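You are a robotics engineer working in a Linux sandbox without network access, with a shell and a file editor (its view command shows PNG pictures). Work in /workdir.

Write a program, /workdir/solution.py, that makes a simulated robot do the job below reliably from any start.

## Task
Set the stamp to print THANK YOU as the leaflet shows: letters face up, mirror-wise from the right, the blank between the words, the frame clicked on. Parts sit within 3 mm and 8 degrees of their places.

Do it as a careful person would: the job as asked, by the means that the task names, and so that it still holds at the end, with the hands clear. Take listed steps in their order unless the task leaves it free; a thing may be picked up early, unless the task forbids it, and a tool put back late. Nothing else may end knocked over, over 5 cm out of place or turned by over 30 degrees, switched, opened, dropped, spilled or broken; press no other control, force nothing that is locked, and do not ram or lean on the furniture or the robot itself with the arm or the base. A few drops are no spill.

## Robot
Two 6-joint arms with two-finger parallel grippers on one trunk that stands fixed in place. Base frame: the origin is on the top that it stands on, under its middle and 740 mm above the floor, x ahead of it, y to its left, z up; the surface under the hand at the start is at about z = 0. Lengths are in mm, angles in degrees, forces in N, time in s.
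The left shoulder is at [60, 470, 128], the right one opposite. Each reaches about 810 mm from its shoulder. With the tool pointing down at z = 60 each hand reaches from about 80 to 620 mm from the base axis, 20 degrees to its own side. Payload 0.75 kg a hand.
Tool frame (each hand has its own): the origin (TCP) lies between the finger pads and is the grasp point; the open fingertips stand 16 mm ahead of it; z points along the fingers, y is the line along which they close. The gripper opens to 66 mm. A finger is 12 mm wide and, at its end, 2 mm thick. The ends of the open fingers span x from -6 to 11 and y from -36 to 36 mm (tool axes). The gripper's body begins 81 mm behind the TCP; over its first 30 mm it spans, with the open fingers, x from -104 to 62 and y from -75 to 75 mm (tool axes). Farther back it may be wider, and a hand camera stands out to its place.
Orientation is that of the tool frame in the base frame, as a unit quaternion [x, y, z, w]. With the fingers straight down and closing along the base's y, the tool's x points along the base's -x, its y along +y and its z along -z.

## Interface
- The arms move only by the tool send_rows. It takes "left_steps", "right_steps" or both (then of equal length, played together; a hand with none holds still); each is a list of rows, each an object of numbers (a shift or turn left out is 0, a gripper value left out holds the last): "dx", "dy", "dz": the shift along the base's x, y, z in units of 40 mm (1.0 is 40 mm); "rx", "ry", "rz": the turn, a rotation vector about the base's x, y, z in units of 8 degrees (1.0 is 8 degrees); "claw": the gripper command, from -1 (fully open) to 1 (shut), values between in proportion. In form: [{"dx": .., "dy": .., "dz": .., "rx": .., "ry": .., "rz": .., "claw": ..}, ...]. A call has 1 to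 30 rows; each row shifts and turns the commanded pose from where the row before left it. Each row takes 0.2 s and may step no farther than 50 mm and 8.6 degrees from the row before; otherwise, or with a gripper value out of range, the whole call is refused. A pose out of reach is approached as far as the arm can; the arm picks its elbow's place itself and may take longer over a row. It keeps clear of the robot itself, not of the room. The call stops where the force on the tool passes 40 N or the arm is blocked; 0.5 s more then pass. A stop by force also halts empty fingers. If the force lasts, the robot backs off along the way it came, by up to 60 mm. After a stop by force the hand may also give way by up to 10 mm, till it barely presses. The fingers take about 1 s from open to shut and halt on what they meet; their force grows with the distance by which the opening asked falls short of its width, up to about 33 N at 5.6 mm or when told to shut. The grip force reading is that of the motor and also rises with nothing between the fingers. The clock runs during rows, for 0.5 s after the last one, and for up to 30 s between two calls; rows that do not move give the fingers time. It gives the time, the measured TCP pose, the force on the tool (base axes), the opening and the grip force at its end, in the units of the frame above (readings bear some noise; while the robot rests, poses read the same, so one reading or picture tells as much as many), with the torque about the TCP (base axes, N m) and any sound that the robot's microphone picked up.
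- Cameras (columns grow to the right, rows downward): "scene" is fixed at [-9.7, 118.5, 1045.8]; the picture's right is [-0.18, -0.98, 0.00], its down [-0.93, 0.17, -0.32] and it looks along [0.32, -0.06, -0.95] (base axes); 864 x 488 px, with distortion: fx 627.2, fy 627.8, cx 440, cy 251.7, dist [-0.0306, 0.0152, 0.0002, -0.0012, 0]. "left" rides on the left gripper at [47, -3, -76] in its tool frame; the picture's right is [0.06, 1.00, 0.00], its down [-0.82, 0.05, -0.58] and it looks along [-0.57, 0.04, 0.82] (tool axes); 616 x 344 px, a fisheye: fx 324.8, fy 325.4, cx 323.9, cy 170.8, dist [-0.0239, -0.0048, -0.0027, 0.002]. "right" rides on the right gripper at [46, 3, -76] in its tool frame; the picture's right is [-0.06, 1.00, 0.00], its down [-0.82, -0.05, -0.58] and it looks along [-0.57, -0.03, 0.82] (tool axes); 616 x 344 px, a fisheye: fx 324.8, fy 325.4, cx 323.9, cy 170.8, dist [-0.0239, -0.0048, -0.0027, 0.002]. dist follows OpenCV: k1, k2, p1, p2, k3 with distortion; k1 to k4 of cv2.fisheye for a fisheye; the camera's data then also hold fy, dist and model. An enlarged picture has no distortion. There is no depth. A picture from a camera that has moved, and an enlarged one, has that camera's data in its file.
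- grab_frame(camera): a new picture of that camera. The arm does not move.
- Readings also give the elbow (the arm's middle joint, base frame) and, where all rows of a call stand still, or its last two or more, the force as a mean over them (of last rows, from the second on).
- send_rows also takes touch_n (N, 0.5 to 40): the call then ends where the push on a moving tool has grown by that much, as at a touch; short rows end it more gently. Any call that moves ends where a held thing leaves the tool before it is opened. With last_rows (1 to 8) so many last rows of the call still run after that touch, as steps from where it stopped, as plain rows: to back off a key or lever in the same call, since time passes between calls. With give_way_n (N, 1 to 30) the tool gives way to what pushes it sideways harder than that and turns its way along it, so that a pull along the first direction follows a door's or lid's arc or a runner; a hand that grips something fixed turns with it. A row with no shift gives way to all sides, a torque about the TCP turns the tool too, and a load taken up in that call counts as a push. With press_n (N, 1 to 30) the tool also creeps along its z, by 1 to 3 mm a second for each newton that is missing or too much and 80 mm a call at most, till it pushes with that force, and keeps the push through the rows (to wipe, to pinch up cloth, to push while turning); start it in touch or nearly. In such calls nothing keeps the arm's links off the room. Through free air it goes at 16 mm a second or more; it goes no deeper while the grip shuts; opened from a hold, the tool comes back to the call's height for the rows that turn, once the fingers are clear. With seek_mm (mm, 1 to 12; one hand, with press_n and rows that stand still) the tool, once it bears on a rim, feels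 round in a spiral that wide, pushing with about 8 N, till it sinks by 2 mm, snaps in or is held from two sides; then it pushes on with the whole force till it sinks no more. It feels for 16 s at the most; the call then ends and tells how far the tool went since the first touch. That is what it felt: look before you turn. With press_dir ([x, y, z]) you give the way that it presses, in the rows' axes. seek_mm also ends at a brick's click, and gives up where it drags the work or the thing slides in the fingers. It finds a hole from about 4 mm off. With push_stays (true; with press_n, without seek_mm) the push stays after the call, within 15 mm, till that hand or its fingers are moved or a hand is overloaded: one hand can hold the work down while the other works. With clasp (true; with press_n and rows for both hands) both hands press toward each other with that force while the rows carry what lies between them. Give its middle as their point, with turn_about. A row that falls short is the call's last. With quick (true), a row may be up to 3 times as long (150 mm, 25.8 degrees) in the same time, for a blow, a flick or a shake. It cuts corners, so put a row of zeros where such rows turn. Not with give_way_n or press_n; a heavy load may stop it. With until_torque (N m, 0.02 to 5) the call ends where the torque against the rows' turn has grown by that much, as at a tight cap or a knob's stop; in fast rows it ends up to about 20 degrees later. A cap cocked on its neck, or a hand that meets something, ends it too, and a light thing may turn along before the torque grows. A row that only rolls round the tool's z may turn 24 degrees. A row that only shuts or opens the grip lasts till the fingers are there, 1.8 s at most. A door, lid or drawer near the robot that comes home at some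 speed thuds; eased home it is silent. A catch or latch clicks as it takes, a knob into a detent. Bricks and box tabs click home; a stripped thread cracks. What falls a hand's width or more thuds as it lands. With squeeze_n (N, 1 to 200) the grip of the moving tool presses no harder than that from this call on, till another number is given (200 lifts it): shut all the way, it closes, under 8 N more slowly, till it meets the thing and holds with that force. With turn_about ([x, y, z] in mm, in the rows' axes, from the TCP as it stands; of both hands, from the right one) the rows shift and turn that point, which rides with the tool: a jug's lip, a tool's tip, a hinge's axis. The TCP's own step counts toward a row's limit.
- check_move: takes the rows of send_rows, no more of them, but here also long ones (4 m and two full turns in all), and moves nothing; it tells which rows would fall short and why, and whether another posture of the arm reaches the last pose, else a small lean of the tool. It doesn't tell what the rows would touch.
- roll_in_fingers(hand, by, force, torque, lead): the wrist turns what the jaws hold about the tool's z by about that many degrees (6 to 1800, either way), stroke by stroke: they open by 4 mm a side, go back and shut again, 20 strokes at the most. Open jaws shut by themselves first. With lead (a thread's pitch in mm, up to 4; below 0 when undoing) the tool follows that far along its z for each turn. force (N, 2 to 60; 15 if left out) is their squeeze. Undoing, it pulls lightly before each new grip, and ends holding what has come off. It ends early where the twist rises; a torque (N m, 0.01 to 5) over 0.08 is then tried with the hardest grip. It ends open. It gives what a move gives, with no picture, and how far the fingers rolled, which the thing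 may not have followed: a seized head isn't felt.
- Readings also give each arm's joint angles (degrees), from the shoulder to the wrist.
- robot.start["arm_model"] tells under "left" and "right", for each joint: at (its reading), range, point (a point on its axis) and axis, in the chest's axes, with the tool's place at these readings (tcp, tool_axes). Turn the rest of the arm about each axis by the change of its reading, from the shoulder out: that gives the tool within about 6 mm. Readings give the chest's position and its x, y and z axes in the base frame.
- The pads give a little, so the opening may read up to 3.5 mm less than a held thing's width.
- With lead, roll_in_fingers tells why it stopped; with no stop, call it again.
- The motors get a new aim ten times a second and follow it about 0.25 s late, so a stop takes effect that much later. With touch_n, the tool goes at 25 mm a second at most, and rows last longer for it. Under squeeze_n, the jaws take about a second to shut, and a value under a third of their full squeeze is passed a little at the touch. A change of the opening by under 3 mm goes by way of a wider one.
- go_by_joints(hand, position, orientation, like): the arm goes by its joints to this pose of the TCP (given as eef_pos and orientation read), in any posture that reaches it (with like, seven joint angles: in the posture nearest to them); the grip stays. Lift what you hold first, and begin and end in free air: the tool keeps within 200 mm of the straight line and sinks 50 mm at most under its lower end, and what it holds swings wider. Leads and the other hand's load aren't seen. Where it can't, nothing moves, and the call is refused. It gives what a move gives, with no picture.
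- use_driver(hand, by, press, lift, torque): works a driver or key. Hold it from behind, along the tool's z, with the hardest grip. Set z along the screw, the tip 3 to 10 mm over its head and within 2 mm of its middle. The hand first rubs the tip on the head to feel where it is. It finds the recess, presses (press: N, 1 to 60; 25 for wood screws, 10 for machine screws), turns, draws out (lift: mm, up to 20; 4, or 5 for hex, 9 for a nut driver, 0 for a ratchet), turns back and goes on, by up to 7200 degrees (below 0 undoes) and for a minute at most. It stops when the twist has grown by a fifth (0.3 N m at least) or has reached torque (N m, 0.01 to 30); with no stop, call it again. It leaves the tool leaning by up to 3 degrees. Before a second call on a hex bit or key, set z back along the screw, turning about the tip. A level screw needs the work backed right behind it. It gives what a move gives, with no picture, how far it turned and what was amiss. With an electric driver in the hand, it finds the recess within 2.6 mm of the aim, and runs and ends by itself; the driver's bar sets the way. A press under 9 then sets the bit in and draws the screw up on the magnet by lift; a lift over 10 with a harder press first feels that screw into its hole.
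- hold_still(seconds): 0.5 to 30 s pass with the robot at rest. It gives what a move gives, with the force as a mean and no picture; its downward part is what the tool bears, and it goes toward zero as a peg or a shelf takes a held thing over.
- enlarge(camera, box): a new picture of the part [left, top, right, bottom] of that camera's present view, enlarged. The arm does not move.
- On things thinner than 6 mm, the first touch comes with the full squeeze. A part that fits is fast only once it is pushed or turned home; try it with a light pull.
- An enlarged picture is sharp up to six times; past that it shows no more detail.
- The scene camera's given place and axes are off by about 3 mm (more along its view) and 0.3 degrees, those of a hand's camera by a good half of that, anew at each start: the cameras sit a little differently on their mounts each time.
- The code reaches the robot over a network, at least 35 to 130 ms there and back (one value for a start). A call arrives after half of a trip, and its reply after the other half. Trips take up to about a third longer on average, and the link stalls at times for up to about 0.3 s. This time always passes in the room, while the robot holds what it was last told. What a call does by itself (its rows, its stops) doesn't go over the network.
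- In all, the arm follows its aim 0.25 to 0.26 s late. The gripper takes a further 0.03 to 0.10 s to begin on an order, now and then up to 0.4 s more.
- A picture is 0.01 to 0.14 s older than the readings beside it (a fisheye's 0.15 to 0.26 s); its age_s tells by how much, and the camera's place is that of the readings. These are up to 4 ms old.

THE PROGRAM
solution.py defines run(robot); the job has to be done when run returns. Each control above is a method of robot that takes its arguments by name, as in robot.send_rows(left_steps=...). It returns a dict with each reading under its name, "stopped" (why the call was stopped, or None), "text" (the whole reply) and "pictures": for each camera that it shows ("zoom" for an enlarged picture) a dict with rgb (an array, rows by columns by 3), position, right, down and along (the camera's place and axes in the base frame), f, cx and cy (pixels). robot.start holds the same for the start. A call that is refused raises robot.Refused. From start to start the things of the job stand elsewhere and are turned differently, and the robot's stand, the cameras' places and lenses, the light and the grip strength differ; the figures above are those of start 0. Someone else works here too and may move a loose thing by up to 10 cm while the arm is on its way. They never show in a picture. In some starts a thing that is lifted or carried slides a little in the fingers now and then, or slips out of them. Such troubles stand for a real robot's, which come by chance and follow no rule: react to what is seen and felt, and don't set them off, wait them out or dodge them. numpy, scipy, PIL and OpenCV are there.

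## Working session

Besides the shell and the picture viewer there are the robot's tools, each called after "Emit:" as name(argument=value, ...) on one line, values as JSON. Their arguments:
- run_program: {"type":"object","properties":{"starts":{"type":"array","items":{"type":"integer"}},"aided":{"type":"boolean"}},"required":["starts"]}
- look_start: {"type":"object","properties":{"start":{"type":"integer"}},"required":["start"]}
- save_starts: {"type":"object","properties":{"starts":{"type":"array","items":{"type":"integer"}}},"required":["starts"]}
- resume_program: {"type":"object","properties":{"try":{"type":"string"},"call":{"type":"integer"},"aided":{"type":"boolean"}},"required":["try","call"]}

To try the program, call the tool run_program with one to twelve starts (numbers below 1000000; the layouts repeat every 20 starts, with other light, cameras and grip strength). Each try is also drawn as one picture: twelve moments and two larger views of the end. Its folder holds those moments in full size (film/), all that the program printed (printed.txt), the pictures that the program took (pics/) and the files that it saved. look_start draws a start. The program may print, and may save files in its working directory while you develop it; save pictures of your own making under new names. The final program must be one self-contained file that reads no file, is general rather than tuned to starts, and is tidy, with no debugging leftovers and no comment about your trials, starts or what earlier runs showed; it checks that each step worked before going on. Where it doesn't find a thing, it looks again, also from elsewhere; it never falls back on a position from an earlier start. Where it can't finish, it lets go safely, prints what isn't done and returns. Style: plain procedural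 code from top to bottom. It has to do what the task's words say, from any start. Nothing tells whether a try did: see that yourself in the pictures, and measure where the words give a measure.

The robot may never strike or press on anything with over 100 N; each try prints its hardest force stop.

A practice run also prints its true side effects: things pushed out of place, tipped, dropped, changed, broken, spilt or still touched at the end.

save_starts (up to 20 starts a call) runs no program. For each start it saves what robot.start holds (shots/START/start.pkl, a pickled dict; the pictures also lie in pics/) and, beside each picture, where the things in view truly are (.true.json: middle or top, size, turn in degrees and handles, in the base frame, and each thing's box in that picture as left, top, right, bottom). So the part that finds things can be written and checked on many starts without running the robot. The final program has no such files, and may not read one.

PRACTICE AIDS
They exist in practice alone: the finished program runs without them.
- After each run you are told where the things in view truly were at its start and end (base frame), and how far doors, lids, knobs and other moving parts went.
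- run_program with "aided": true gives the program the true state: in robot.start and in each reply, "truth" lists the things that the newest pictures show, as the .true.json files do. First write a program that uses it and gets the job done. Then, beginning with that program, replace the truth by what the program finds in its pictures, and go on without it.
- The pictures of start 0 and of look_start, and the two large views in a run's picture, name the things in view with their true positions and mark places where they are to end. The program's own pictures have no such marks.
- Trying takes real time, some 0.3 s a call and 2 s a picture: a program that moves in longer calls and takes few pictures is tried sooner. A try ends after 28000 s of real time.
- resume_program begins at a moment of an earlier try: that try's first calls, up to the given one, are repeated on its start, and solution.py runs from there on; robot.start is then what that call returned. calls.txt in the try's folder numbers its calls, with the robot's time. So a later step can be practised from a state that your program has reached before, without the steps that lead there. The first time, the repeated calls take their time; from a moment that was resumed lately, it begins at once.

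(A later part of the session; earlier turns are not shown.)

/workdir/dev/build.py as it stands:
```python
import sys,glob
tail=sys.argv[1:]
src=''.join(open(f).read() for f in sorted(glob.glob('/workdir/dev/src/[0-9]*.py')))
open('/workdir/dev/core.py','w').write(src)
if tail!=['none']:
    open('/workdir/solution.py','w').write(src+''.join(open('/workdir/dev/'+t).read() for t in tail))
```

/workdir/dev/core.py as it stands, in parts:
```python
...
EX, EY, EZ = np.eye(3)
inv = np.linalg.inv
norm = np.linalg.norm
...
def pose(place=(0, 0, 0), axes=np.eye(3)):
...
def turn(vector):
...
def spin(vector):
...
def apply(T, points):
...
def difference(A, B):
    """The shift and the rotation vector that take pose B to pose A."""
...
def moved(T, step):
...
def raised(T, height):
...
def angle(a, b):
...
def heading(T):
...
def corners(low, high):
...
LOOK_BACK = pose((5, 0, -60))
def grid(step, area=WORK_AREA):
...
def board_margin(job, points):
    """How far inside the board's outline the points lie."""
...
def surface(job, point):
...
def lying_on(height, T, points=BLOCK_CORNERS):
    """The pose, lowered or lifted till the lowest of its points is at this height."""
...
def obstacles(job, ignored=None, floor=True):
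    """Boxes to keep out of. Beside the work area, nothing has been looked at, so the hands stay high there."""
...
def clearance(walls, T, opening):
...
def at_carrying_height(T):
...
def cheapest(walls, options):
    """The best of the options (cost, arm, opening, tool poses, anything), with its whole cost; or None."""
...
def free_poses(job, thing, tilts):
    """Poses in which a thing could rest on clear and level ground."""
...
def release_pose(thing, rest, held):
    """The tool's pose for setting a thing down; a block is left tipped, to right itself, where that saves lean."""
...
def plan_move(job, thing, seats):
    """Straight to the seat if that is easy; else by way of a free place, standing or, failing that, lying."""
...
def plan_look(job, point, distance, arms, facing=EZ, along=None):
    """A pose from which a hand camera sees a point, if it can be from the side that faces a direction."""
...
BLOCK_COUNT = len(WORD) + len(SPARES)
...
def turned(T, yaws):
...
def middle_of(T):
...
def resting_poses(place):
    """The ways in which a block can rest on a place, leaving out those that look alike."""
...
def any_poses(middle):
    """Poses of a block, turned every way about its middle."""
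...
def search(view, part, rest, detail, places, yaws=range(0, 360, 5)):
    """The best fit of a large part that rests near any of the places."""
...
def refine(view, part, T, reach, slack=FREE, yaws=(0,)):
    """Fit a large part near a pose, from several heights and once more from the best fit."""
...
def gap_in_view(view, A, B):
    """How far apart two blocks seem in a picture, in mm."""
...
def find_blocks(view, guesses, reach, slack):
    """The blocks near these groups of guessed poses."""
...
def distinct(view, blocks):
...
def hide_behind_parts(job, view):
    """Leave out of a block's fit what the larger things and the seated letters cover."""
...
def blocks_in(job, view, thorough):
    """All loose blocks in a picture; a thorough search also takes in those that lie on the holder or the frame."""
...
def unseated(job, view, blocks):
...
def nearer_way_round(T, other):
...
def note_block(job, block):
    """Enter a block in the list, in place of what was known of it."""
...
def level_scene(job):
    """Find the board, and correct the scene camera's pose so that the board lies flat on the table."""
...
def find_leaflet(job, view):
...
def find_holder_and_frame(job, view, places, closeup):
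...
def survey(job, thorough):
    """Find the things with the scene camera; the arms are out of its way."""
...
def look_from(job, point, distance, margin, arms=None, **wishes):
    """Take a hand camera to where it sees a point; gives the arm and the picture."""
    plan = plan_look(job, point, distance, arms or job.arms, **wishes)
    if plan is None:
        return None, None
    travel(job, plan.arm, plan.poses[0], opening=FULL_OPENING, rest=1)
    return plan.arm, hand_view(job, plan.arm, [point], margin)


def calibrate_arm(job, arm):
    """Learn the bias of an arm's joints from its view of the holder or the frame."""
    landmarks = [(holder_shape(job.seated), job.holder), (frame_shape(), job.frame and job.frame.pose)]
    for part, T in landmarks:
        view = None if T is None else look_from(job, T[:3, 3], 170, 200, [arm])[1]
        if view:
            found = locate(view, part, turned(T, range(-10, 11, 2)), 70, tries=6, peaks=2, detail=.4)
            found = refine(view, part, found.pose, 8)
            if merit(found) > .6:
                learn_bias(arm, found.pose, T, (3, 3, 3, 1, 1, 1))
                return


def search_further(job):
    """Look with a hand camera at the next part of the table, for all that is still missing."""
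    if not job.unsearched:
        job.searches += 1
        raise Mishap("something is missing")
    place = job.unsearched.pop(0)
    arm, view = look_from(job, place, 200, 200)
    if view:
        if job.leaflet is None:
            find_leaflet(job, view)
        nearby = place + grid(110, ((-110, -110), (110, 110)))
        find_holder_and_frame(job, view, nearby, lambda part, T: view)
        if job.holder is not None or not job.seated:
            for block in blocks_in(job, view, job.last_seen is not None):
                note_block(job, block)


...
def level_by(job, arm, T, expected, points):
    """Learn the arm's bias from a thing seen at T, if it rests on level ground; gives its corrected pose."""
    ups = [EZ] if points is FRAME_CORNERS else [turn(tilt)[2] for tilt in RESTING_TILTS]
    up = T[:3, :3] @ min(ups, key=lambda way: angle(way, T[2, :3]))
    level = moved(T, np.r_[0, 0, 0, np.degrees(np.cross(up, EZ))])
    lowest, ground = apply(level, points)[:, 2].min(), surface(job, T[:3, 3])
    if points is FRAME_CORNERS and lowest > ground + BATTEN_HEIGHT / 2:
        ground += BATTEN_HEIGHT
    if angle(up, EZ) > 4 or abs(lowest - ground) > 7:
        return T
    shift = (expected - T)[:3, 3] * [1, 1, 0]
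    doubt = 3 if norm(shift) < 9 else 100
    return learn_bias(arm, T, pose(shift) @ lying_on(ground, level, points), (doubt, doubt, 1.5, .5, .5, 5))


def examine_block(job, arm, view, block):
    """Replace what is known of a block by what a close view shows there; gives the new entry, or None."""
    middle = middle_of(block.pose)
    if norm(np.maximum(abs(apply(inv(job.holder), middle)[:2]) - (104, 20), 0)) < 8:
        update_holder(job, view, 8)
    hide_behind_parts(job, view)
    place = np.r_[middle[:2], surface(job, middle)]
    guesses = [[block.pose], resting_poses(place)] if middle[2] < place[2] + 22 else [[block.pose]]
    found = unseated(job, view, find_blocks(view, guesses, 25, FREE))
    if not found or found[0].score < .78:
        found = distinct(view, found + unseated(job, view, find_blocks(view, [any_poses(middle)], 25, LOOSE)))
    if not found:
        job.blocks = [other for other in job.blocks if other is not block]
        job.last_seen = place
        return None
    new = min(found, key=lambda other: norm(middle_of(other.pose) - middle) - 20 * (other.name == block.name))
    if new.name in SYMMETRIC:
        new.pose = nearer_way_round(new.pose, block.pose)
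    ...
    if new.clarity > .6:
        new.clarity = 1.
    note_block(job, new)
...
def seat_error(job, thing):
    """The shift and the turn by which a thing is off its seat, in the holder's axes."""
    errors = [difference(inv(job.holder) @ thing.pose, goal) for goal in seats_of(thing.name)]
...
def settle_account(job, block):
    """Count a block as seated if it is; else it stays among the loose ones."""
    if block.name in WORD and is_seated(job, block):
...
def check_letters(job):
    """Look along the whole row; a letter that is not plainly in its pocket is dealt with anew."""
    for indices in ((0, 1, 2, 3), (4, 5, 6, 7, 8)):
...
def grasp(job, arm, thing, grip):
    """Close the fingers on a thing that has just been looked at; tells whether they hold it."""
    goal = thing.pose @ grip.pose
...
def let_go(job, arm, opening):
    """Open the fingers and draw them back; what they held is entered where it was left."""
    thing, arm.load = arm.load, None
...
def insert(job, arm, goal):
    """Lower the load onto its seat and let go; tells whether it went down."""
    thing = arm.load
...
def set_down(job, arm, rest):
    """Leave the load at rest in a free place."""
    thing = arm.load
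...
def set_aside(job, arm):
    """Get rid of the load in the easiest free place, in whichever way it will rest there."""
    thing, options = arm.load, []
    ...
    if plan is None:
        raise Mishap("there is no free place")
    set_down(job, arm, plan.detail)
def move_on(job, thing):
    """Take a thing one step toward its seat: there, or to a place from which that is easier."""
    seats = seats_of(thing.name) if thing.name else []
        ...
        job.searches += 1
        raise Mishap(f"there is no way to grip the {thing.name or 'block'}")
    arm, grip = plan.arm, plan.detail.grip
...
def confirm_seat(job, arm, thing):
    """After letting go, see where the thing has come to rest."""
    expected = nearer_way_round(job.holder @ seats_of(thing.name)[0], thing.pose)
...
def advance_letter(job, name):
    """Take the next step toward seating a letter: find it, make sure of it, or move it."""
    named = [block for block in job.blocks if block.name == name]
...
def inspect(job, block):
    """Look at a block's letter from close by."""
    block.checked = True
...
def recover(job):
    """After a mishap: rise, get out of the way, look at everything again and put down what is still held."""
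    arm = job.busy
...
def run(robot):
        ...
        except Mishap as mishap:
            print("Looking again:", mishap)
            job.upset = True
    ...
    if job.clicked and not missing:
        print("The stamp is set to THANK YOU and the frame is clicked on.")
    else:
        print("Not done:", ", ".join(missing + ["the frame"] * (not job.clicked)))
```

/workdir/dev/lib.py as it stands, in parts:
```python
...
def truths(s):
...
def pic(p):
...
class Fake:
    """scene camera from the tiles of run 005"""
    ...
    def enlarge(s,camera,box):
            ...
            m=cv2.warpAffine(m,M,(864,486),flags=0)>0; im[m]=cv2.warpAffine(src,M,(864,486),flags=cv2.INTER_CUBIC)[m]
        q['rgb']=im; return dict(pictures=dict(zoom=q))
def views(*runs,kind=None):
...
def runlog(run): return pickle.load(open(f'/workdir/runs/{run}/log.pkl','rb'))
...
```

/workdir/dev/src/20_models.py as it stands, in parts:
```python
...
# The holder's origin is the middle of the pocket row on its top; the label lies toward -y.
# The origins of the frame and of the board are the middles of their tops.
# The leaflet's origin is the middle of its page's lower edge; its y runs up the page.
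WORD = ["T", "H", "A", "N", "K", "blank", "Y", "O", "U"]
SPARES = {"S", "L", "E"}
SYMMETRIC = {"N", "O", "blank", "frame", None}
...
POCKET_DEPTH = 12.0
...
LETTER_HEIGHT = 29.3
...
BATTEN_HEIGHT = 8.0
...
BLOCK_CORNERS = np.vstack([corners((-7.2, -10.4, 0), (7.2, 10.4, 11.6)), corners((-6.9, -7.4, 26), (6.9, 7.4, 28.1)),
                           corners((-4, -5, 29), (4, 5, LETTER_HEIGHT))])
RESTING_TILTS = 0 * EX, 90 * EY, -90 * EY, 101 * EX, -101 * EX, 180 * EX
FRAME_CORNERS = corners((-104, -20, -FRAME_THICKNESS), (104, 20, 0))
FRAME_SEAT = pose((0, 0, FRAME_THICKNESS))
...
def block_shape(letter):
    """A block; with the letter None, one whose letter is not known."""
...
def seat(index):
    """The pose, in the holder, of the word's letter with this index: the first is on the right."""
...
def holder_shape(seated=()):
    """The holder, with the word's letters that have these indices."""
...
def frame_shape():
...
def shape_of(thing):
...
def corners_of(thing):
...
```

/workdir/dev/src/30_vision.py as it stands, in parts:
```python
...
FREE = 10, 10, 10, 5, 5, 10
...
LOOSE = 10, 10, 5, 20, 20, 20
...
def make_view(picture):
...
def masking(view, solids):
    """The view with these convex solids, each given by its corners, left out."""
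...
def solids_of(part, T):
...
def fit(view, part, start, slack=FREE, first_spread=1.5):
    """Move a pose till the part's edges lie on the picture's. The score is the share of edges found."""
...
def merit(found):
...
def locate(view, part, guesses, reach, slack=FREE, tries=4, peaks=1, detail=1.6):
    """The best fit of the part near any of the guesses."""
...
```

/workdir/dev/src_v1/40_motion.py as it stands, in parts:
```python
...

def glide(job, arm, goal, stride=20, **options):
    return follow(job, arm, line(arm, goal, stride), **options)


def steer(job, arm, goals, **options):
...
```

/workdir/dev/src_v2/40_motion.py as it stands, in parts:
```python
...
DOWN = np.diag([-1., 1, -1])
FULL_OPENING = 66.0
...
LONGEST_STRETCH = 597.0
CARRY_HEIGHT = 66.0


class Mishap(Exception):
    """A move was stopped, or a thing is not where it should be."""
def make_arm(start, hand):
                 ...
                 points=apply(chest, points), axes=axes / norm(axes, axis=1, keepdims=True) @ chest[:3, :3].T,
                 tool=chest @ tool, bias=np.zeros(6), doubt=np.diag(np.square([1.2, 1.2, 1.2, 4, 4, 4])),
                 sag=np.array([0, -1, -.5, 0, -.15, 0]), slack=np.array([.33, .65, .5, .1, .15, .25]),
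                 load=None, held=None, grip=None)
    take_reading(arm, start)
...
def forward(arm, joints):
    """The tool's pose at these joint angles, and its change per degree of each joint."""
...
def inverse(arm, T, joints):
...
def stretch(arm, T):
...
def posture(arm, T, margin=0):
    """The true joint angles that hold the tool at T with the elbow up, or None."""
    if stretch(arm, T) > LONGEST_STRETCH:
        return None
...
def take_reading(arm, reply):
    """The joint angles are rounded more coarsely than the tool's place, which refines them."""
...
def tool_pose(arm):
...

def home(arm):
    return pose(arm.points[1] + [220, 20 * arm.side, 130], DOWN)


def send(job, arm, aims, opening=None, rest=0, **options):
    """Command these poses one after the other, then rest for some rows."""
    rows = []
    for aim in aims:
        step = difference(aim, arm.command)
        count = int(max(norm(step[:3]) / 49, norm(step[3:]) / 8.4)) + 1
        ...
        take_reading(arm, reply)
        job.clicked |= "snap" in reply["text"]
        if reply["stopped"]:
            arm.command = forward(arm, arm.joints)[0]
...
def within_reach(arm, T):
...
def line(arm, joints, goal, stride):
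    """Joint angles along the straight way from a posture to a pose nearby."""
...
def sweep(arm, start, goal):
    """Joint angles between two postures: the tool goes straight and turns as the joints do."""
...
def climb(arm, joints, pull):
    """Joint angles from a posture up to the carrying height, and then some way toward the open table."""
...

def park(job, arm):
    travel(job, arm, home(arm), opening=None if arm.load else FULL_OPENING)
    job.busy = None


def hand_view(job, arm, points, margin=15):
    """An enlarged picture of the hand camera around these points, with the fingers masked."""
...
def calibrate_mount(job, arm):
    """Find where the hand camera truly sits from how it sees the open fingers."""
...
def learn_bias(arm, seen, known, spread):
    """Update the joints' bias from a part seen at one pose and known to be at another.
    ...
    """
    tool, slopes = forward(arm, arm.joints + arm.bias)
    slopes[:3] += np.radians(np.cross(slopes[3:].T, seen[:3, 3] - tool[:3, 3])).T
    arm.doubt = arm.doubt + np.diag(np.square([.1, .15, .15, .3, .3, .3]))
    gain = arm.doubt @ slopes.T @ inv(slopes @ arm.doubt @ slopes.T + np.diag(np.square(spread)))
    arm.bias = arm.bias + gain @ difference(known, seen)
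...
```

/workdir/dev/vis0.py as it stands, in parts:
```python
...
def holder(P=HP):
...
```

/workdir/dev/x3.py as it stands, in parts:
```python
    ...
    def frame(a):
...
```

```bash
cd /workdir; cp -r dev/src dev/src_v3; python - <<'EOF'
import re
p='dev/src/40_motion.py'; s=open(p).read()
def rep(a,b):
    global s
    assert s.count(a)==1,(s.count(a),a); s=s.replace(a,b)
def cut(name,new):
    global s
    m=re.search(r'^def '+name+r'\(.*?(?=^def |\Z)',s,re.S|re.M); assert m,name
    s=s[:m.start()]+(new.strip('\n')+'\n\n\n' if new else '')+s[m.end():]
rep('''CARRY_HEIGHT = 66.0
''','''CARRY_HEIGHT = 66.0
WINDUP = .45
''')
rep('''                 tool=chest @ tool, bias=np.zeros(6), doubt=np.diag(np.square([1.2, 1.2, 1.2, 4, 4, 4])),
                 sag=np.array([0, -1, -.5, 0, -.15, 0]), slack=np.array([.33, .65, .5, .1, .15, .25]),
                 load=None, held=None, grip=None)''','''                 tool=chest @ tool, bias=np.zeros(6), doubt=None, approaches=0,
                 sag=np.array([0, -.9, -.5, 0, -.1, 0]), slack=np.array([.3, .65, .45, .1, .15, .2]),
                 load=None, held=None, grip=None)''')
cut('go_home','''
def go_aside(job, arm, spot):
    """Go out of the scene camera's view by an absolute order, which makes the commanded pose known."""
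    quaternion = Rotation.from_matrix(spot[:3, :3]).as_quat()
    take_reading(arm, job.robot.go_by_joints(hand=arm.hand, position=spot[:3, 3].tolist(), orientation=quaternion.tolist(),
                                             like=np.insert(arm.joints, 2, 0).tolist()))
    arm.command = spot
''')
cut('home','''
def home(arm):
    return pose(arm.points[1] + [220, 20 * arm.side, 130], DOWN)


def second_home(arm):
    """A pose in which the arm uncovers what it hides from the scene camera at home."""
    return pose(arm.points[1] + [70, -190 * arm.side, 130], turn(-70 * arm.side * EZ) @ DOWN)
''')
rep('''        job.clicked |= "snap" in reply["text"]
''','''        job.snaps += reply["text"].count("snap")
''')
cut('follow','''
def follow(job, arm, path, steady=False, **options):
    """Lead the joints through these true angles; in a steady move they keep the lead that they have."""
    joints, aims = arm.joints, []
    lead = inverse(arm, arm.command, joints) - joints
    for target in np.subtract(path, arm.bias):
        moving = abs(target - joints) > .02
        if not steady:
            lead = np.where(moving, arm.sag + np.sign(target - joints) * arm.slack, lead)
        joints = np.where(moving, target, joints)
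        aims.append(forward(arm, joints + lead)[0])
    send(job, arm, aims, **options)
''')
cut('glide','''
def glide(job, arm, goal, stride=20, **options):
    follow(job, arm, line(arm, arm.joints + arm.bias, goal, stride), **options)
''')
cut('steer','''
def approach(job, arm, goal, back, route=(), **options):
    """Come to a pose from a shift back, each joint moving one way to the end so that its slack is taken up.

    Learns by how much the joints fall short, and gives the distance that is left.
    """
    route = list(route) or line(arm, arm.joints + arm.bias, pose(back) @ goal, 20)
    path = line(arm, route[-1], goal, 5)
    way = np.where(path[-1] - route[-1] > -.03, 1, -1)
    windups = np.outer(np.r_[1, np.linspace(1, 0, len(path)), 0], WINDUP * way)
    follow(job, arm, route[:-1] + list(route[-1:] * 2 + path - windups), rest=1, **options)
    arm.approaches += 1
    short = np.clip(path[-1] - arm.bias - arm.joints, -.9, .9) * max(.4, 1 / arm.approaches)
    arm.sag = arm.sag + .8 * short
    arm.slack = np.clip(arm.slack + .2 * way * short, .05, 1.2)
    return norm(difference(goal, tool_pose(arm))[:3])


def go_on(job, arm, shift):
    """Carry an approach further."""
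    glide(job, arm, pose(shift) @ tool_pose(arm), stride=4, steady=True, rest=1)
''')
cut('travel','''
def route_to(job, arm, goal):
    """Joint angles to a pose by way of the carrying height, turning where there is room; the other arm makes way."""
    if job.busy not in (None, arm):
        park(job, job.busy)
    job.busy, arm.approaches, end = arm, 0, posture(arm, within_reach(arm, goal))
    if end is None:
        raise Mishap("a pose is out of reach")
    walls, routes = obstacles(job, arm.load), []
    for pull in (0, 60, 120, 200):
        out, back = climb(arm, arm.joints + arm.bias, pull), climb(arm, end, pull)
        across = sweep(arm, out[-1], back[-1])
        gap = min(clearance(walls, forward(arm, joints)[0], 40) for joints in across)
        routes.append((gap, out[1:] + across + back[-2::-1]))
        if gap > 6:
            break
    return max(routes, key=lambda route: route[0])[1]


def travel(job, arm, goal, back=None, **options):
    """Go to a pose far off; with a shift back, end with an approach from there."""
    if back is None:
        follow(job, arm, route_to(job, arm, goal), rest=1, **options)
    else:
        approach(job, arm, goal, back, route_to(job, arm, pose(back) @ goal), **options)
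''')
cut('park','''
def park(job, arm):
    follow(job, arm, route_to(job, arm, home(arm)), opening=None if arm.load else FULL_OPENING)
    go_aside(job, arm, home(arm))
    job.busy = None
''')
rep('''    if stretch(arm, T) > LONGEST_STRETCH:''','''    if stretch(arm, T) > LONGEST_STRETCH + .01:''')
rep('''    tool, slopes = forward(arm, arm.joints + arm.bias)
    slopes[:3] +=''','''    tool, slopes = forward(arm, arm.joints + arm.bias)
    if arm.doubt is None:
        arm.doubt = inv(slopes) @ np.diag(np.square([4, 4, 4, 3, 3, 3])) @ inv(slopes).T + .4 * np.eye(6)
    slopes[:3] +=''')
open(p,'w').write(s.rstrip('\n')+'\n')
EOF
cat > dev/ed.py <<'EOF'
import re
class F:
    def __init__(s,name):
        import glob
        s.p=glob.glob(f'/workdir/dev/src/{name}*')[0] if name[0].isdigit() else name; s.s=open(s.p).read()
    def rep(s,a,b):
        assert s.s.count(a)==1,(s.s.count(a),a); s.s=s.s.replace(a,b); s.save()
    def cut(s,name,new):
        m=re.search(r'^def '+name+r'\(.*?(?=^def |^@cache|^# ---|\Z)',s.s,re.S|re.M); assert m,name
        s.s=s.s[:m.start()]+(new.strip('\n')+'\n\n\n' if new else '')+s.s[m.end():]; s.save()
    def save(s): open(s.p,'w').write(s.s.rstrip('\n')+'\n')
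EOF
grep -h -A12 -i "confirm_seat" runs/010_start0/log.txt | tail -22 | cut -c1-200; python - <<'EOF'
import pickle
st,log,_=pickle.load(open('/workdir/runs/010_start0/log.pkl','rb'))
for n in (451,452,453): 
    print(n,log[n-1][0],{k:v for k,v in log[n-1][1].items() if 'steps' not in k}); print(log[n-1][2]['text'][:900] if n==453 else '')
tr={}
for n,(a,b,r) in enumerate(log,1):
    for t in r.get('truth') or []:
        if n>440 and t['name'] in('retaining frame','letter holder'): print(n,t['name'],t['centre'],t.get('tilt'))
EOF
```

```text
[388  722.0s cpu  201]     = compare_with_seat err [-1.7 -4.1 10.2 -0.8  3.   0.3] held [ 1.1 -0.2  4.4  0.5  0.6  0. ] holder [ 239.9 -104.1   33.6] h-7.4 z[-0.04, -0.0, 1.0] sc [0.86, 0.5, 0.52]
[391  725.0s cpu  201]     = compare_with_seat err [-0.5 -2.1 12.2  0.8 -3.2 -0.3] held [ 0.8 -0.2  4.3  0.5 -0.1  0. ] holder [ 238.5 -103.9   32.2] h-7.2 z[0.0, 0.0, 1.0] sc [0.83, 0.73, 0.73]
[393  727.6s cpu  202]     = compare_with_seat err [ 1.8 -3.2 12.   0.4 -1.9  0.4] held [ 0.8 -0.1  4.3  0.4 -0.1  0. ] holder [ 237.6 -104.    32.7] h-7.2 z[-0.03, 0.0, 1.0] sc [0.83, 0.61, 0.69]
[396  730.5s cpu  202]     = compare_with_seat err [-4.2 -3.7 15.8  0.4 -1.9 -0. ] held [ 0.8 -0.1  4.3  0.4 -0.1 -0.1] holder [ 238.5 -104.1   32.4] h-7.2 z[0.0, 0.01, 1.0] sc [0.83, 0.7, 0.7]
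[398  732.4s cpu  203]     = compare_with_seat err [ 0.5  0.8 20.3  1.4 -2.7 -0.2] held [ 0.8 -0.2  4.3  0.5 -0.1  0. ] holder [ 238.6 -104.    32.2] h-7.2 z[0.0, 0.01, 1.0] sc [0.83, 0.71, 0.71]
--
[430  779.2s cpu  209]   = confirm_seat [ 0.7  0.2  1.1  0.3  1.  -0.3] seated (0, 1, 2, 3, 4, 5, 6, 7, 8) sc [0.66, 0.66, 0.85]
[430  779.2s cpu  209] check_letters 
[434  784.1s cpu  211] = check_letters (0, 1, 2, 3, 4, 5, 6, 7, 8)
[434  784.1s cpu  211] move_on frame [387.7 -25.1  18. ] h-90.3 z[-0.01, 0.02, 1.0] cl0.00 sc0.00
[434  784.1s cpu  211]   = plan_move right cost 35 seat True grip [28.  0.  9.] h180.0 z[0.0, 0.0, -1.0] tool [387.4 -52.9  27.7] h89.7 z[0.01, -0.02, -1.0] -> [217.3 -99.8  51.2] h-7.9 z[0.01, -0.01,
[437  794.5s cpu  211]   = examine_frame frame [385.3 -24.1  22.4] h-88.2 z[-0.02, 0.0, 1.0] cl0.00 sc0.00 bias [-0.3 -0.8  0.7  1.5 -1.  -2. ]
[440  799.2s cpu  211]   = grasp True open 38.8 tool [385.2 -52.3  30.8] h91.6 z[0.02, -0.01, -1.0]
[440  799.2s cpu  211]   insert 
[443  808.5s cpu  212]     = compare_with_seat err [ 1.8 -0.1 47.5  1.9 -0.6 -0.3] held [-1.1  0.1 -4.5  1.1  0.5  0.6] holder [ 244.5 -104.8   33. ] h-8.5 z[-0.01, 0.01, 1.0] sc [0.7, 0.7, 0.52]
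[445  811.1s cpu  213]     = compare_with_seat err [ 0.9 -0.6 20.9  0.1 -0.1 -0.1] held [-1.1  0.1 -4.5  0.9  0.5  0.6] holder [ 243.8 -104.2   33.6] h-8.3 z[-0.01, 0.01, 1.0] sc [0.76, 0.54, 0.59]
[447  814.2s cpu  213]     = compare_with_seat err [-0.5  0.8  5.4  2.6  0.   0.1] held [-0.9  0.1 -4.5  0.8  0.4  0.6] holder [ 244.8 -104.7   32.7] h-8.4 z[-0.01, 0.06, 1.0] sc [0.83, 0.49, 0.54]
[449  818.0s cpu  213]   = insert True
[450  818.0s cpu  214]   = confirm_seat [-0.5 -0.3  0.1  0.3  1.  -0.5] seated (0, 1, 2, 3, 4, 5, 6, 7, 8) sc [0.62, 0.68, 0.86]
[450  818.0s cpu  214] press_frame 
[453  823.6s cpu  214]   HEARD heard: snap
[456  831.3s cpu  214] = press_frame True
451 send_rows {}

452 send_rows {}

453 send_rows {'press_n': 10, 'press_dir': [0, 0, -1]}
time_s: 823.6
left_eef_pos: [276.3, 491.1, 267.4]
left_orientation: [0.003, 1.0, -0.004, 0.004]
left_wrist_force: [-0.6, -1.5, -0.4]
left_mean force: [-0.21, -0.09, -0.18]
left_torque: [0.01, 0.02, 0.08]
left_gripper_width: 66.0
left_grip_force: 0.1
left_joint angles: [-6.0, -26.6, 0.0, 108.1, 0.5, 98.1, -6.3]
left_elbow: [-20.0, 462.0, 423.0]
right_eef_pos: [245.3, -104.6, 56.6]
right_orientation: [0.996, -0.082, 0.016, 0.014]
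right_wrist_force: [-0.4, -0.4, 9.8]
right_mean force: [0.01, -0.61, 11.44]
right_torque: [-0.15, 0.1, 0.01]
right_gripper_width: 25.8
right_grip_force: 0.0
right_joint angles: [64.3, 17.6, 0.0, 100.2, -2.7, 63.1, -105.1]
right_elbow: [124.0, -337.0, 396.0]
right joints allow a turn about the tool's z of: [280.0, -70.0]
chest position: [-0.0, 0.1, 127.8]
chest axes: [[1.0, 0.0, 0.0001], [0.0, 1.0, 0.0], [-0.0001, 0.0, 1.0]]
heard: snap
441 letter holder [240.0, -111.0, 25.0] 0
441 retaining frame [265.0, -113.0, 83.0] 3
442 letter holder [240.0, -111.0, 25.0] 0
442 retaining frame [244.0, -103.0, 86.0] 2
443 letter holder [240.0, -111.0, 25.0] 0
443 retaining frame [244.0, -103.0, 86.0] 2
444 letter holder [240.0, -111.0, 25.0] 0
444 retaining frame [243.0, -104.0, 60.0] 1
445 letter holder [240.0, -111.0, 25.0] 0
445 retaining frame [243.0, -104.0, 60.0] 1
446 letter holder [240.0, -111.0, 25.0] 0
446 retaining frame [242.0, -102.0, 43.0] 1
447 letter holder [240.0, -111.0, 25.0] 0
447 retaining frame [242.0, -102.0, 43.0] 1
448 letter holder [240.0, -111.0, 25.0] 0
448 retaining frame [242.0, -103.0, 39.0] 0
449 letter holder [240.0, -111.0, 25.0] 0
449 retaining frame [242.0, -103.0, 39.0] 0
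450 letter holder [240.0, -111.0, 25.0] 0
450 retaining frame [242.0, -103.0, 39.0] 0
451 letter holder [240.0, -111.0, 25.0] 0
451 retaining frame [242.0, -103.0, 39.0] 0
452 letter holder [240.0, -111.0, 25.0] 0
452 retaining frame [242.0, -103.0, 39.0] 0
453 letter holder [241.0, -111.0, 25.0] 0
453 retaining frame [242.0, -103.0, 38.0] 0
454 letter holder [241.0, -111.0, 25.0] 0
454 retaining frame [242.0, -103.0, 38.0] 0
455 letter holder [241.0, -111.0, 25.0] 0
455 retaining frame [242.0, -103.0, 38.0] 0
456 letter holder [241.0, -111.0, 25.0] 0
456 retaining frame [242.0, -103.0, 38.0] 0
```

```bash
cd /workdir; python - <<'EOF'
import sys; sys.path.insert(0,'dev')
from ed import F
f=F('40'); f.cut('second_home','''
def second_home(arm):
    """A pose in which the arm uncovers what it hides from the scene camera at home."""
    return pose(arm.points[1] + [120, -200 * arm.side, 130], turn(-60 * arm.side * EZ) @ DOWN)
''')
f=F('45')
f.rep('''    return Record(into=inv(poses), middles=(lows + highs) / 2, halves=(highs - lows) / 2, efforts={})''',
'''    return Record(into=inv(poses), middles=(lows + highs) / 2, halves=(highs - lows) / 2, efforts={},
                  failures=job.failures)''')
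f.rep('''        height = 14 + 7 * np.cos(np.radians(pitch)) if across else 21
''','''        cos, sin = np.cos(np.radians(pitch)), np.sin(np.radians(pitch))
        height = 14 + 7.5 * cos if across else 21.7 + 1.8 * sin ** 2
''')
f.rep('''            grips.append(Record(pose=tool, opening=26, width=14, inserts=not across and abs(pitch) <= 24,
''','''            grips.append(Record(pose=tool, opening=26, width=14, sink=0, inserts=not across and abs(pitch) <= 24,
''')
f.cut('frame_grips','''
def frame_grips():
    """Poses of the tool across the frame, or on one rail. On flat ground the fingers sink till they touch that."""
    spots = [(x, 0) for x in (0, -25, 25, -50, 50, -80, 80)] + list(product((0, -45, 45), (-14.25, 14.25)))
    return [Record(pose=pose((x, y, -depth), turn(yaw * EZ) @ turn(pitch * EY) @ DOWN) @ pose((-3, 0, -16)),
                   opening=21 if y else 54, width=11 if y else 39, sink=(7.5 - depth) * .7,
                   inserts=not y and abs(x) < 60, cost=.4 * abs(x) + 2 * abs(y) + abs(pitch) + 4 * (7.5 - depth))
            for (x, y), yaw, pitch, depth in product(spots, (0, 180), (0, -12, 12, -22), (7.5, 4))]
''')
f.cut('hindrance','''
def hindrance(walls, arm, T, opening):
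    """The cost of coming near other things with the tool at T or on its way there, and of earlier failures there."""
    key = arm.hand, opening, T.round(2).tobytes()
    if key not in walls.efforts:
        gap = min(clearance(walls, way, opening) for way in (T, T @ pose(-20 * EZ), T @ LOOK_BACK, raised(T, 30)))
        ways = T, at_carrying_height(T), within_reach(arm, T @ LOOK_BACK)
        possible = gap > .5 and all(posture(arm, way, 8) is not None for way in ways)
        failures = sum(np.exp(-norm(difference(T, other)) / 25) for hand, other in walls.failures if hand == arm.hand)
        walls.efforts[key] = 30 / gap + 25 * failures if possible else np.inf
    return walls.efforts[key]
''')
EOF
cat > dev/src/70_job.py <<'EOF'


# ---------------------------------------------------------------- looking with the hands

def look_from(job, point, distance, margin, arms=None, **wishes):
    """Take a hand camera to where it sees a point; gives the arm and the picture."""
    plan = plan_look(job, point, distance, arms or job.arms, **wishes)
    if plan is None:
        return None, None
    travel(job, plan.arm, plan.poses[0], opening=FULL_OPENING)
    return plan.arm, hand_view(job, plan.arm, [point], margin)


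def calibrate_arm(job, arm):
    """Learn the bias of an arm's joints from its view of the holder or the frame."""
    landmarks = [(holder_shape(job.seated), job.holder), (frame_shape(), job.frame and job.frame.pose)]
    for part, T in landmarks:
        view = None if T is None else look_from(job, T[:3, 3], 170, 200, [arm])[1]
        if view:
            found = locate(view, part, turned(T, range(-10, 11, 2)), 70, tries=6, peaks=2, detail=.4)
            found = true_ends(view, part, refine(view, part, found.pose, 8))
            if merit(found) > .62 and norm(difference(found.pose, T)[:3]) < 40:
                learn_bias(arm, found.pose, T, (2.5, 2.5, 2.5, 1, 1, 1))
                return


def survey_again(job):
    """Look with the scene camera at what the arms hid from it."""
    if job.busy:
        park(job, job.busy)
    for arm in job.arms:
        go_aside(job, arm, second_home(arm))
    survey(job, thorough=job.last_seen is not None)
    for arm in job.arms:
        go_aside(job, arm, home(arm))
    job.surveyed_twice = True


def search_further(job):
    """Look for all that is still missing: once more with the scene camera, then piece by piece with a hand camera."""
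    if not job.surveyed_twice:
        return survey_again(job)
    if not job.unsearched:
        job.dead_ends += 1
        raise Mishap("something is missing")
    place = job.unsearched.pop(0)
    arm, view = look_from(job, place, 200, 200)
    if view:
        if job.leaflet is None:
            find_leaflet(job, view)
        nearby = place + grid(110, ((-110, -110), (110, 110)))
        find_holder_and_frame(job, view, nearby, lambda part, T: view)
        if job.holder is not None or not job.seated:
            for block in blocks_in(job, view, job.last_seen is not None):
                note_block(job, block)


def update_holder(job, view, wide, slack=(10, 10, 10, 1, 1, 5)):
    """Fit the holder near its known pose; a wide view also tells its pockets apart."""
    part = holder_shape(job.seated)
    found = refine(view, part, job.holder, 9 if wide else 4, slack, (-3, 0, 3) if wide else (0,))
    if wide and found.score < .7:
        found = max(found, refine(view, part, job.holder, 22, slack, (-6, -3, 0, 3, 6)), key=merit)
    if wide:
        found = true_ends(view, part, found, slack)
    if found.score < .6:
        raise Mishap("the holder is not where it was")
    job.holder = found.pose


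def level_by(job, arm, T, expected, points):
    """Learn the arm's bias from a thing seen at T, if it rests on level ground; gives its corrected pose."""
    ups = [EZ] if points is FRAME_CORNERS else [turn(tilt)[2] for tilt in RESTING_TILTS]
    up = T[:3, :3] @ min(ups, key=lambda way: angle(way, T[2, :3]))
    level = moved(T, np.r_[0, 0, 0, np.degrees(np.cross(up, EZ))])
    lowest, ground = apply(level, points)[:, 2].min(), surface(job, T[:3, 3])
    if points is FRAME_CORNERS and lowest > ground + BATTEN_HEIGHT / 2:
        ground += BATTEN_HEIGHT
    if angle(up, EZ) > 4 or abs(lowest - ground) > 7 or abs(board_margin(job, T[:3, 3])) < 12:
        return T
    shift = (expected - T)[:3, 3] * [1, 1, 0]
    doubt = 3 if norm(shift) < 9 else 100
    return learn_bias(arm, T, pose(shift) @ lying_on(ground, level, points), (doubt, doubt, 1.5, .7, .7, 5))


def beside_holder(job, point, margin):
    return norm(np.maximum(abs(apply(inv(job.holder), point)[:2]) - (104, 20), 0)) < margin


def examine_block(job, arm, view, block):
    """Replace what is known of a block by what a close view shows there; gives the new entry, or None."""
    middle = middle_of(block.pose)
    if beside_holder(job, middle, 8):
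        update_holder(job, view, wide=True)
    hide_behind_parts(job, view)
    place = np.r_[middle[:2], surface(job, middle)]
    guesses = [[block.pose], resting_poses(place)] if middle[2] < place[2] + 22 else [[block.pose]]
    found = unseated(job, view, find_blocks(view, guesses, 25, FREE))
    if not any(other.score > .78 and gap_in_view(view, other.pose, block.pose) < 15 for other in found):
        found = distinct(view, found + unseated(job, view, find_blocks(view, [any_poses(middle)], 25, LOOSE)))
    job.blocks = [other for other in job.blocks if other is not block]
    if not found:
        return None
    new = min(found, key=lambda other: norm(middle_of(other.pose) - middle) - 20 * (other.name == block.name))
    if new.name in SYMMETRIC or (new.name == "H" and block.checked):
        new.pose = nearer_way_round(new.pose, block.pose)
    new.pose, new.checked = level_by(job, arm, new.pose, block.pose, BLOCK_CORNERS), True
    if new.clarity > .6:
        new.clarity = 1.
    note_block(job, new)
    return new


def examine_frame(job, arm, view):
    found = refine(view, frame_shape(), job.frame.pose, 20, yaws=(-4, 0, 4))
    if found.score < .65:
        return None
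    job.frame = Record(name="frame", pose=level_by(job, arm, found.pose, job.frame.pose, FRAME_CORNERS))
    return job.frame


def seats_of(name):
    goal = FRAME_SEAT if name == "frame" else seat(WORD.index(name))
    return [goal, goal @ spin(180 * EZ)] if name in SYMMETRIC else [goal]


def seat_error(job, thing):
    """The shift and the turn by which a thing is off its seat, in the holder's axes."""
    errors = [difference(inv(job.holder) @ thing.pose, goal) for goal in seats_of(thing.name)]
    return min(errors, key=norm)


def is_seated(job, thing):
    error = seat_error(job, thing)
    return norm(error[:2]) < 2.7 and error[2] < 2.7 and norm(error[3:]) < 8


def settle_account(job, block):
    """Count a block as seated if it is; else it stays among the loose ones."""
    if block.name in WORD and is_seated(job, block):
        job.seated = tuple(sorted({*job.seated, WORD.index(block.name)}))
        job.blocks = [other for other in job.blocks if other is not block]
        job.last_seen, job.dead_ends = None, 0
        return True
    return False


def check_letters(job):
    """Look along the whole row; a letter that is not plainly in its pocket is dealt with anew."""
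    for indices in ((0, 1, 2, 3), (4, 5, 6, 7, 8)):
        middle = np.mean([middle_of(job.holder @ seat(index)) for index in indices], axis=0)
        arm, view = look_from(job, middle, 100, 65, along=job.holder[:3, 0])
        if view is None:
            continue
        update_holder(job, view, wide=True)
        for index in indices:
            view.covers = [(holder_shape(tuple(sorted(set(job.seated) - {index}))), job.holder)]
            found = fit(view, block_shape(WORD[index]), job.holder @ seat(index), (2, 2, 1, 2, 2, 2))
            block = Record(name=WORD[index], pose=found.pose, clarity=1., checked=True)
            if found.share and (found.score < .5 or not is_seated(job, block)):
                job.seated = tuple(other for other in job.seated if other != index)
                job.blocks.append(block)
    job.row_checked = len(job.seated) == len(WORD)


# ---------------------------------------------------------------- handling the parts

def grasp(job, arm, thing, grip):
    """Close the fingers on a thing that has just been looked at; tells whether they hold it."""
    goal = thing.pose @ grip.pose @ pose(grip.sink * EZ)
    for attempt in range(5):
        approach(job, arm, goal, -21 * goal[:3, 2], opening=grip.opening)
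        off = apply(inv(goal), tool_pose(arm)[:3, 3])
        if norm(off[:2]) < 2 + attempt / 4 and -3 < off[2] < 2:
            break
    if off[2] < -1.2:
        go_on(job, arm, min(-off[2], 3) * goal[:3, 2])
    held = inv(tool_pose(arm)) @ thing.pose
    send(job, arm, [], opening=0, rest=3)
    if abs(arm.opening - grip.width) > 3:
        let_go(job, arm, grip.opening)
        return False
    held[1, 3] -= (held @ grip.pose)[1, 3]
    arm.load, arm.held, arm.grip = thing, held, grip
    job.blocks = [other for other in job.blocks if other is not thing]
    return True


def let_go(job, arm, opening):
    """Open the fingers and draw them back; what they held is entered where it was left."""
    thing, arm.load = arm.load, None
    if thing:
        thing.pose = tool_pose(arm) @ arm.held
        job.blocks += [thing] * (thing is not job.frame)
    send(job, arm, [], opening=opening, rest=2)
    glide(job, arm, tool_pose(arm) @ pose(-38 * EZ), stride=13, rest=1)


def find_load(job, arm, view):
    """See how the load sits in the fingers; tells whether it was seen."""
    if arm.opening < arm.grip.width - 5:
        raise Mishap("the fingers are empty")
    tool, part = tool_pose(arm), shape_of(arm.load)
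    found = locate(view, part, [tool @ arm.held], 3)
    if found.score < .72:
        pivot = tool @ pose((3, 0, 8))
        slid = [pivot @ pose(depth * EZ) @ spin(tilt * EY) @ inv(pivot) @ tool @ arm.held
                for depth, tilt in product((-3, 0, 3, 6), (-30, -20, -10, -4, 0, 4, 10, 20, 30))]
        found = max(found, locate(view, part, slid, 6, tries=6), key=lambda fitted: fitted.score)
    if found.score > .55:
        arm.held = inv(tool) @ found.pose
    arm.load.pose = tool @ arm.held
    return found.score > .55


def compare_with_seat(job, arm, goal, wide):
    """See the load and the holder in one picture; tells whether the load was seen."""
    thing = arm.load
    around = corners((-30, 0, 12), (30, 0, 12)) * (3 if wide else 1, 1, 1)
    view = hand_view(job, arm, np.vstack([apply(tool_pose(arm) @ arm.held, corners_of(thing)),
                                          apply(job.holder @ goal, around)]), 20)
    view.covers = [(holder_shape(job.seated), job.holder)] * (not wide)
    seen = find_load(job, arm, view)
    update_holder(job, masking(view, solids_of(shape_of(thing), thing.pose)), wide)
    return seen


def misfit(job, arm, goal):
    """How far the load is above its seat, and how far its farthest corner is beside that."""
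    base = corners_of(arm.load)[:8:2]
    off = apply(inv(job.holder) @ tool_pose(arm) @ arm.held, base) - apply(goal, base)
    return off[:, 2].mean(), abs(off[:, :2]).max()


def insert(job, arm, goal):
    """Lower the load onto its seat and let go; tells whether it went down."""
    thing = arm.load
    rim, release = (LETTER_HEIGHT - POCKET_DEPTH, 4) if thing is job.frame else (POCKET_DEPTH, 2.5)

    def tool_at(height):
        return job.holder @ pose(height * EZ) @ goal @ inv(arm.held)

    travel(job, arm, tool_at(rim + 27), 16 * EZ)
    seen = compare_with_seat(job, arm, goal, wide=True)
    for attempt in range(14):
        up = job.holder[:3, 2]
        room = clearance(obstacles(job, thing), tool_at(release + 2), round(arm.grip.width) + 6)
        if not seen or room < -.5 or posture(arm, tool_at(rim), 2) is None:
            return False
        approach(job, arm, tool_at(rim + 4.5), 17 * up)
        height, aside = misfit(job, arm, goal)
        if aside < 1.5 + .1 * attempt:
            seen = compare_with_seat(job, arm, goal, wide=False)
            height, aside = misfit(job, arm, goal)
        if seen and aside < .9 + .05 * attempt:
            go_on(job, arm, (rim - 5.5 - height) * up)
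            seen = compare_with_seat(job, arm, goal, wide=False)
            height, aside = misfit(job, arm, goal)
            if height < rim - 2.8 and aside < 3.5:
                go_on(job, arm, min(0, release - height) * up)
                let_go(job, arm, arm.grip.opening)
                return True
        glide(job, arm, pose(max(0, rim + 8 - height) * up) @ tool_pose(arm), stride=6) if height < rim + 1 else None
    return False


def set_down(job, arm, rest):
    """Leave the load at rest in a free place."""
    thing = arm.load
    travel(job, arm, raised(release_pose(thing, rest, arm.held)[0], 14), 16 * EZ)
    find_load(job, arm, hand_view(job, arm, apply(tool_pose(arm) @ arm.held, corners_of(thing)), 20))
    approach(job, arm, raised(release_pose(thing, rest, arm.held)[0], -1), 15 * EZ)
    let_go(job, arm, arm.grip.opening)
    thing.pose = rest


def set_aside(job, arm):
    """Get rid of the load in the easiest free place, in whichever way it will rest there."""
    thing, options = arm.load, []
    for rest in free_poses(job, thing, RESTING_TILTS[:1] if thing is job.frame else RESTING_TILTS[:5]):
        tool, tip = release_pose(thing, rest, arm.held)
        options.append((tip + 40 * (rest[2, 2] < .9), arm, arm.grip.opening, (tool,), rest))
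    plan = cheapest(obstacles(job, thing), options)
    if plan is None:
        job.dead_ends += 1
        raise Mishap("there is no free place")
    set_down(job, arm, plan.detail)


def move_on(job, thing):
    """Take a thing one step toward its seat: there, or to a place from which that is easier."""
    plan = plan_move(job, thing, seats_of(thing.name) if thing.name else [])
    if plan is None and thing is not job.frame and not thing.checked:
        return inspect(job, thing)
    if plan is None:
        job.dead_ends += 1
        raise Mishap(f"there is no way to grip the {thing.name or 'block'}")
    arm, grip, tool = plan.arm, plan.detail.grip, plan.poses[0]
    travel(job, arm, tool @ LOOK_BACK, -16 * tool[:3, 2], opening=min(grip.opening + 14, FULL_OPENING))
    view = hand_view(job, arm, apply(thing.pose, corners_of(thing)), 32)
    seen = examine_frame(job, arm, view) if thing is job.frame else examine_block(job, arm, view, thing)
    if seen is None:
        job.last_seen = thing.pose[:3, 3] * [1, 1, 0]
        job.failures.append((arm.hand, tool))
        raise Mishap(f"the {thing.name or 'block'} is not where it was")
    change = difference(seen.pose, thing.pose)
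    if settle_account(job, seen) or seen.name != thing.name or norm(change[:3]) > 12 or norm(change[3:]) > 14:
        return
    if clearance(obstacles(job, seen), seen.pose @ grip.pose, grip.opening) < -1 or not grasp(job, arm, seen, grip):
        job.failures.append((arm.hand, tool))
    elif plan.detail.seat is None:
        set_down(job, arm, plan.detail.rest)
    elif insert(job, arm, plan.detail.seat):
        confirm_seat(job, arm, seen)
    else:
        job.failures.append((arm.hand, plan.poses[1]))
        set_aside(job, arm)


def confirm_seat(job, arm, thing):
    """After letting go, see where the thing has come to rest."""
    part, goal = shape_of(thing), nearer_way_round(job.holder @ seats_of(thing.name)[0], thing.pose)
    view, goal = hand_view(job, arm, apply(goal, corners_of(thing)), 35), inv(job.holder) @ goal
    update_holder(job, masking(view, solids_of(part, job.holder @ goal)), False, (10, 10, 10, .3, .3, 5))
    view.covers = [(holder_shape(job.seated), job.holder)]
    found = locate(view, part, [raised(job.holder @ goal, height) for height in (0, 5, 10)], 2, (3, 3, 3, 3, 3, 3))
    thing.pose = found.pose
    if found.score > .55:
        settle_account(job, thing)


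def advance_letter(job, name):
    """Take the next step toward seating a letter: find it, make sure of it, or move it."""
    named = [block for block in job.blocks if block.name == name]
    unchecked = sorted((block for block in job.blocks if not block.checked), key=lambda block: block.clarity)
    unreadable = [block for block in job.blocks if block.checked and block.name is None]
    spares_found = SPARES <= {block.name for block in job.blocks if block.clarity > .8}
    if named:
        block = max(named, key=lambda other: other.clarity)
        if block.clarity > .8 or block.checked or block.pose[2, 2] > .9:
            return move_on(job, block)
        return inspect(job, block)
    if unchecked and unchecked[0].clarity < .8:
        return inspect(job, unchecked[0])
    if unreadable and spares_found:
        return move_on(job, unreadable[0])
    if unchecked and (not job.unsearched or len(job.blocks) + len(job.seated) >= BLOCK_COUNT and job.surveyed_twice):
        return inspect(job, unchecked[0])
    return search_further(job)


def inspect(job, block):
    """Look at a block's letter from close by."""
    block.checked = True
    arm, view = look_from(job, middle_of(block.pose), 75, 45, facing=block.pose[:3, 2])
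    seen = view and examine_block(job, arm, view, block)
    if seen:
        settle_account(job, seen)
    elif view:
        job.phantoms.append(block.pose)


def press_frame(job):
    """Press on both rails of the frame, in the middle and then toward its ends, till it clicks; then look at it."""
    for x, force in ((0, 10), (0, 20), (55, 14), (-55, 14)):
        top = job.holder @ FRAME_SEAT @ pose((x, 0, 0))
        options = [(abs(pitch) + 10 * (arm is not job.busy) + .05 * norm(difference(T, tool_pose(arm))[3:]), arm, 26,
                    (raised(T, 6),), T) for arm, yaw, pitch in product(job.arms, (0, 180), (0, -12, 12, -22, 22))
                   for T in [top @ pose(axes=turn(yaw * EZ) @ turn(pitch * EY) @ DOWN) @ pose((-3, 0, -16))]]
        plan = cheapest(obstacles(job, job.frame), options)
        if plan and not job.clicked:
            arm, snaps = plan.arm, job.snaps
            travel(job, arm, raised(plan.detail, 38), 16 * EZ, opening=26)
            update_holder(job, hand_view(job, arm, [top[:3, 3]], 90), wide=True)
            tool = job.holder @ FRAME_SEAT @ pose((x, 0, 0)) @ inv(top) @ plan.detail
            approach(job, arm, raised(tool, 4), 17 * EZ)
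            send(job, arm, [], rest=8, press_n=force, press_dir=(-job.holder[:3, 2]).tolist())
            arm.command, job.clicked = forward(arm, arm.joints)[0], job.snaps > snaps
            glide(job, arm, raised(tool_pose(arm), 45), stride=13, rest=1)
            confirm_seat(job, arm, job.frame)
            park(job, arm)


def advance_frame(job):
    error = seat_error(job, job.frame)
    if norm(error[:2]) < 5 and error[2] < 9 and norm(error[3:]) < 7 and not job.pressed:
        press_frame(job)
        job.pressed = True
    else:
        job.pressed = False
        move_on(job, job.frame)


def recover(job):
    """After a mishap: rise, get out of the way, look at everything again and put down what is still held."""
    arm = job.busy
    if arm:
        if arm.load and arm.opening < arm.grip.width - 5:
            job.last_seen, arm.load = tool_pose(arm)[:3, 3] * [1, 1, 0], None
        glide(job, arm, raised(tool_pose(arm), 12))
        park(job, arm)
    survey(job, thorough=False, afresh=True)
    for arm in job.arms:
        if arm.load:
            set_aside(job, arm)
    job.upset = job.surveyed_twice = False


def next_step(job):
    missing = [name for index, name in enumerate(WORD) if index not in job.seated]
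    if job.upset:
        recover(job)
    elif job.holder is None or job.frame is None:
        search_further(job)
    elif any(arm.doubt is None and not arm.calibrated for arm in job.arms):
        for arm in job.arms:
            arm.calibrated = True
            calibrate_arm(job, arm)
    elif missing:
        advance_letter(job, missing[0])
    elif not job.row_checked:
        check_letters(job)
    else:
        advance_frame(job)


def start_job(robot):
    job = Record(robot=robot, arms=[make_arm(robot.start, hand) for hand in ("left", "right")], busy=None,
                 scene=make_view(robot.start["pictures"]["scene"]), levelling=np.eye(4),
                 board=None, leaflet=None, holder=None, frame=None, blocks=[], seated=(),
                 unsearched=[], phantoms=[], failures=[], last_seen=None, dead_ends=0, snaps=0,
                 upset=False, surveyed_twice=False, row_checked=False, pressed=False, clicked=False)
    for arm in job.arms:
        go_aside(job, arm, home(arm))
        calibrate_mount(job, arm)
    level_scene(job)
    survey(job, thorough=False)
    return job


def run(robot):
    job = start_job(robot)
    for _ in range(120):
        if job.clicked or job.dead_ends > 3:
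            break
        try:
            next_step(job)
        except Mishap as mishap:
            print("Looking again:", mishap)
            job.upset = True
    if job.busy:
        park(job, job.busy)
    missing = [name for index, name in enumerate(WORD) if index not in job.seated]
    if job.clicked and not missing:
        print("The stamp is set to THANK YOU and the frame is clicked on.")
    else:
        print("Not done:", ", ".join(missing + ["the frame"] * (not job.clicked)))
EOF
sed -i 's/doubt=None, approaches=0,/doubt=None, calibrated=False, approaches=0,/' dev/src/40_motion.py
python dev/build.py none
cat > dev/i1.py <<'EOF'
from lib import *
np.set_printoptions(precision=1,suppress=True,linewidth=200)
for n in (1,3,7,11,14,18,'010_start0','010_start6'):
    r=fake(n); job=Record(robot=r,scene=make_view(r.start['pictures']['scene']),levelling=np.eye(4)); t=time.time()
    level_scene(job); tr=r.truths; b=tr['stamp project board']
    print(n,'cam',job.scene.camera[:3,3],'board',job.board[:3,3]-b['top'] if 'top' in b else job.board[:3,3]-b['centre'],'%.1f'%heading(job.board),b.get('turn',b.get('yaw')),'lev',difference(job.levelling@job.scene.camera,job.scene.camera),'%.0fs'%(time.time()-t))
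EOF
cat >> dev/lib.py <<'EOF'
def fake(n):
    """scene camera from run 005 (int) or from the first survey of a traced run"""
    if isinstance(n,int):
        r=Fake(n); r.truths=truths(n); return r
    st,log,states=runlog(n); r=Fake.__new__(Fake); r.start=st; r.n=0
    P=[pic(x['pictures']['zoom']) for name,kw,x in log[:states[0][0]] if name=='enlarge' and kw['camera']=='scene']
    r.full=P[0]; r.tiles=sorted(P[1:],key=lambda p:p['f']); r.truths=truths(int(n.split('start')[1])); return r
EOF
python -c "
import sys; sys.path.insert(0,'dev')
from lib import *
print(truths(6)['stamp project board'],truths(6)['letter holder'])"; python dev/i1.py
```

```text
{'name': 'stamp project board', 'centre': [340.0, -25.0, 9.0], 'size': [620.0, 240.0, 17.0], 'yaw': -90.0, 'tilt': 0, 'foot_top_z': [0.0, 17.0], 'box': [284, 173, 543, 393]} {'name': 'letter holder', 'centre': [282.0, -25.0, 25.0], 'size': [216.0, 68.0, 32.0], 'yaw': -90.0, 'tilt': 0, 'foot_top_z': [9.0, 41.0], 'box': [402, 237, 486, 315]}
1 cam [  88.8   51.6 1029.8] board [-7.7  4.2  0. ] 89.9 -90.0 lev [-4.5 -1.  -3.1  0.1 -0.3  0. ] 2s
3 cam [-266.9  583.3  360.2] board [-1.8  2.4  0. ] 90.5 -90.0 lev [-0.   0.6 -3.1 -0.1 -0.  -0. ] 2s
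7 cam [ -36.6  163.  1027.5] board [4.3 4.2 0. ] 90.0 -90.0 lev [ 1.2  2.7  5.  -0.2  0.1  0. ] 2s
11 cam [  13.3  114.4 1013.1] board [-1.1  2.9  0. ] 89.9 -90.0 lev [-2.4  0.4  1.7 -0.  -0.1 -0. ] 2s
14 cam [  84.4   90.6 1006. ] board [-0.9  1.5  0. ] 89.7 -90.0 lev [-1.3  0.   0.3 -0.  -0.1 -0. ] 2s
18 cam [-218.   388.5  795.8] board [5.5 0.8 0. ] 90.2 -90.0 lev [ 1.9 -0.2 -0.9  0.   0.1 -0. ] 2s
010_start0 cam [  -9.7  118.5 1045.8] board [0.6 0.1 0. ] 90.2 -90.0 lev [ 0.7 -0.8 -3.5  0.   0.  -0. ] 2s
010_start6 cam [-271.1  714.7 1067.1] board [-0.4 54.1  0. ] 90.2 -90.0 lev [0. 0. 0. 0. 0. 0.] 2s
```

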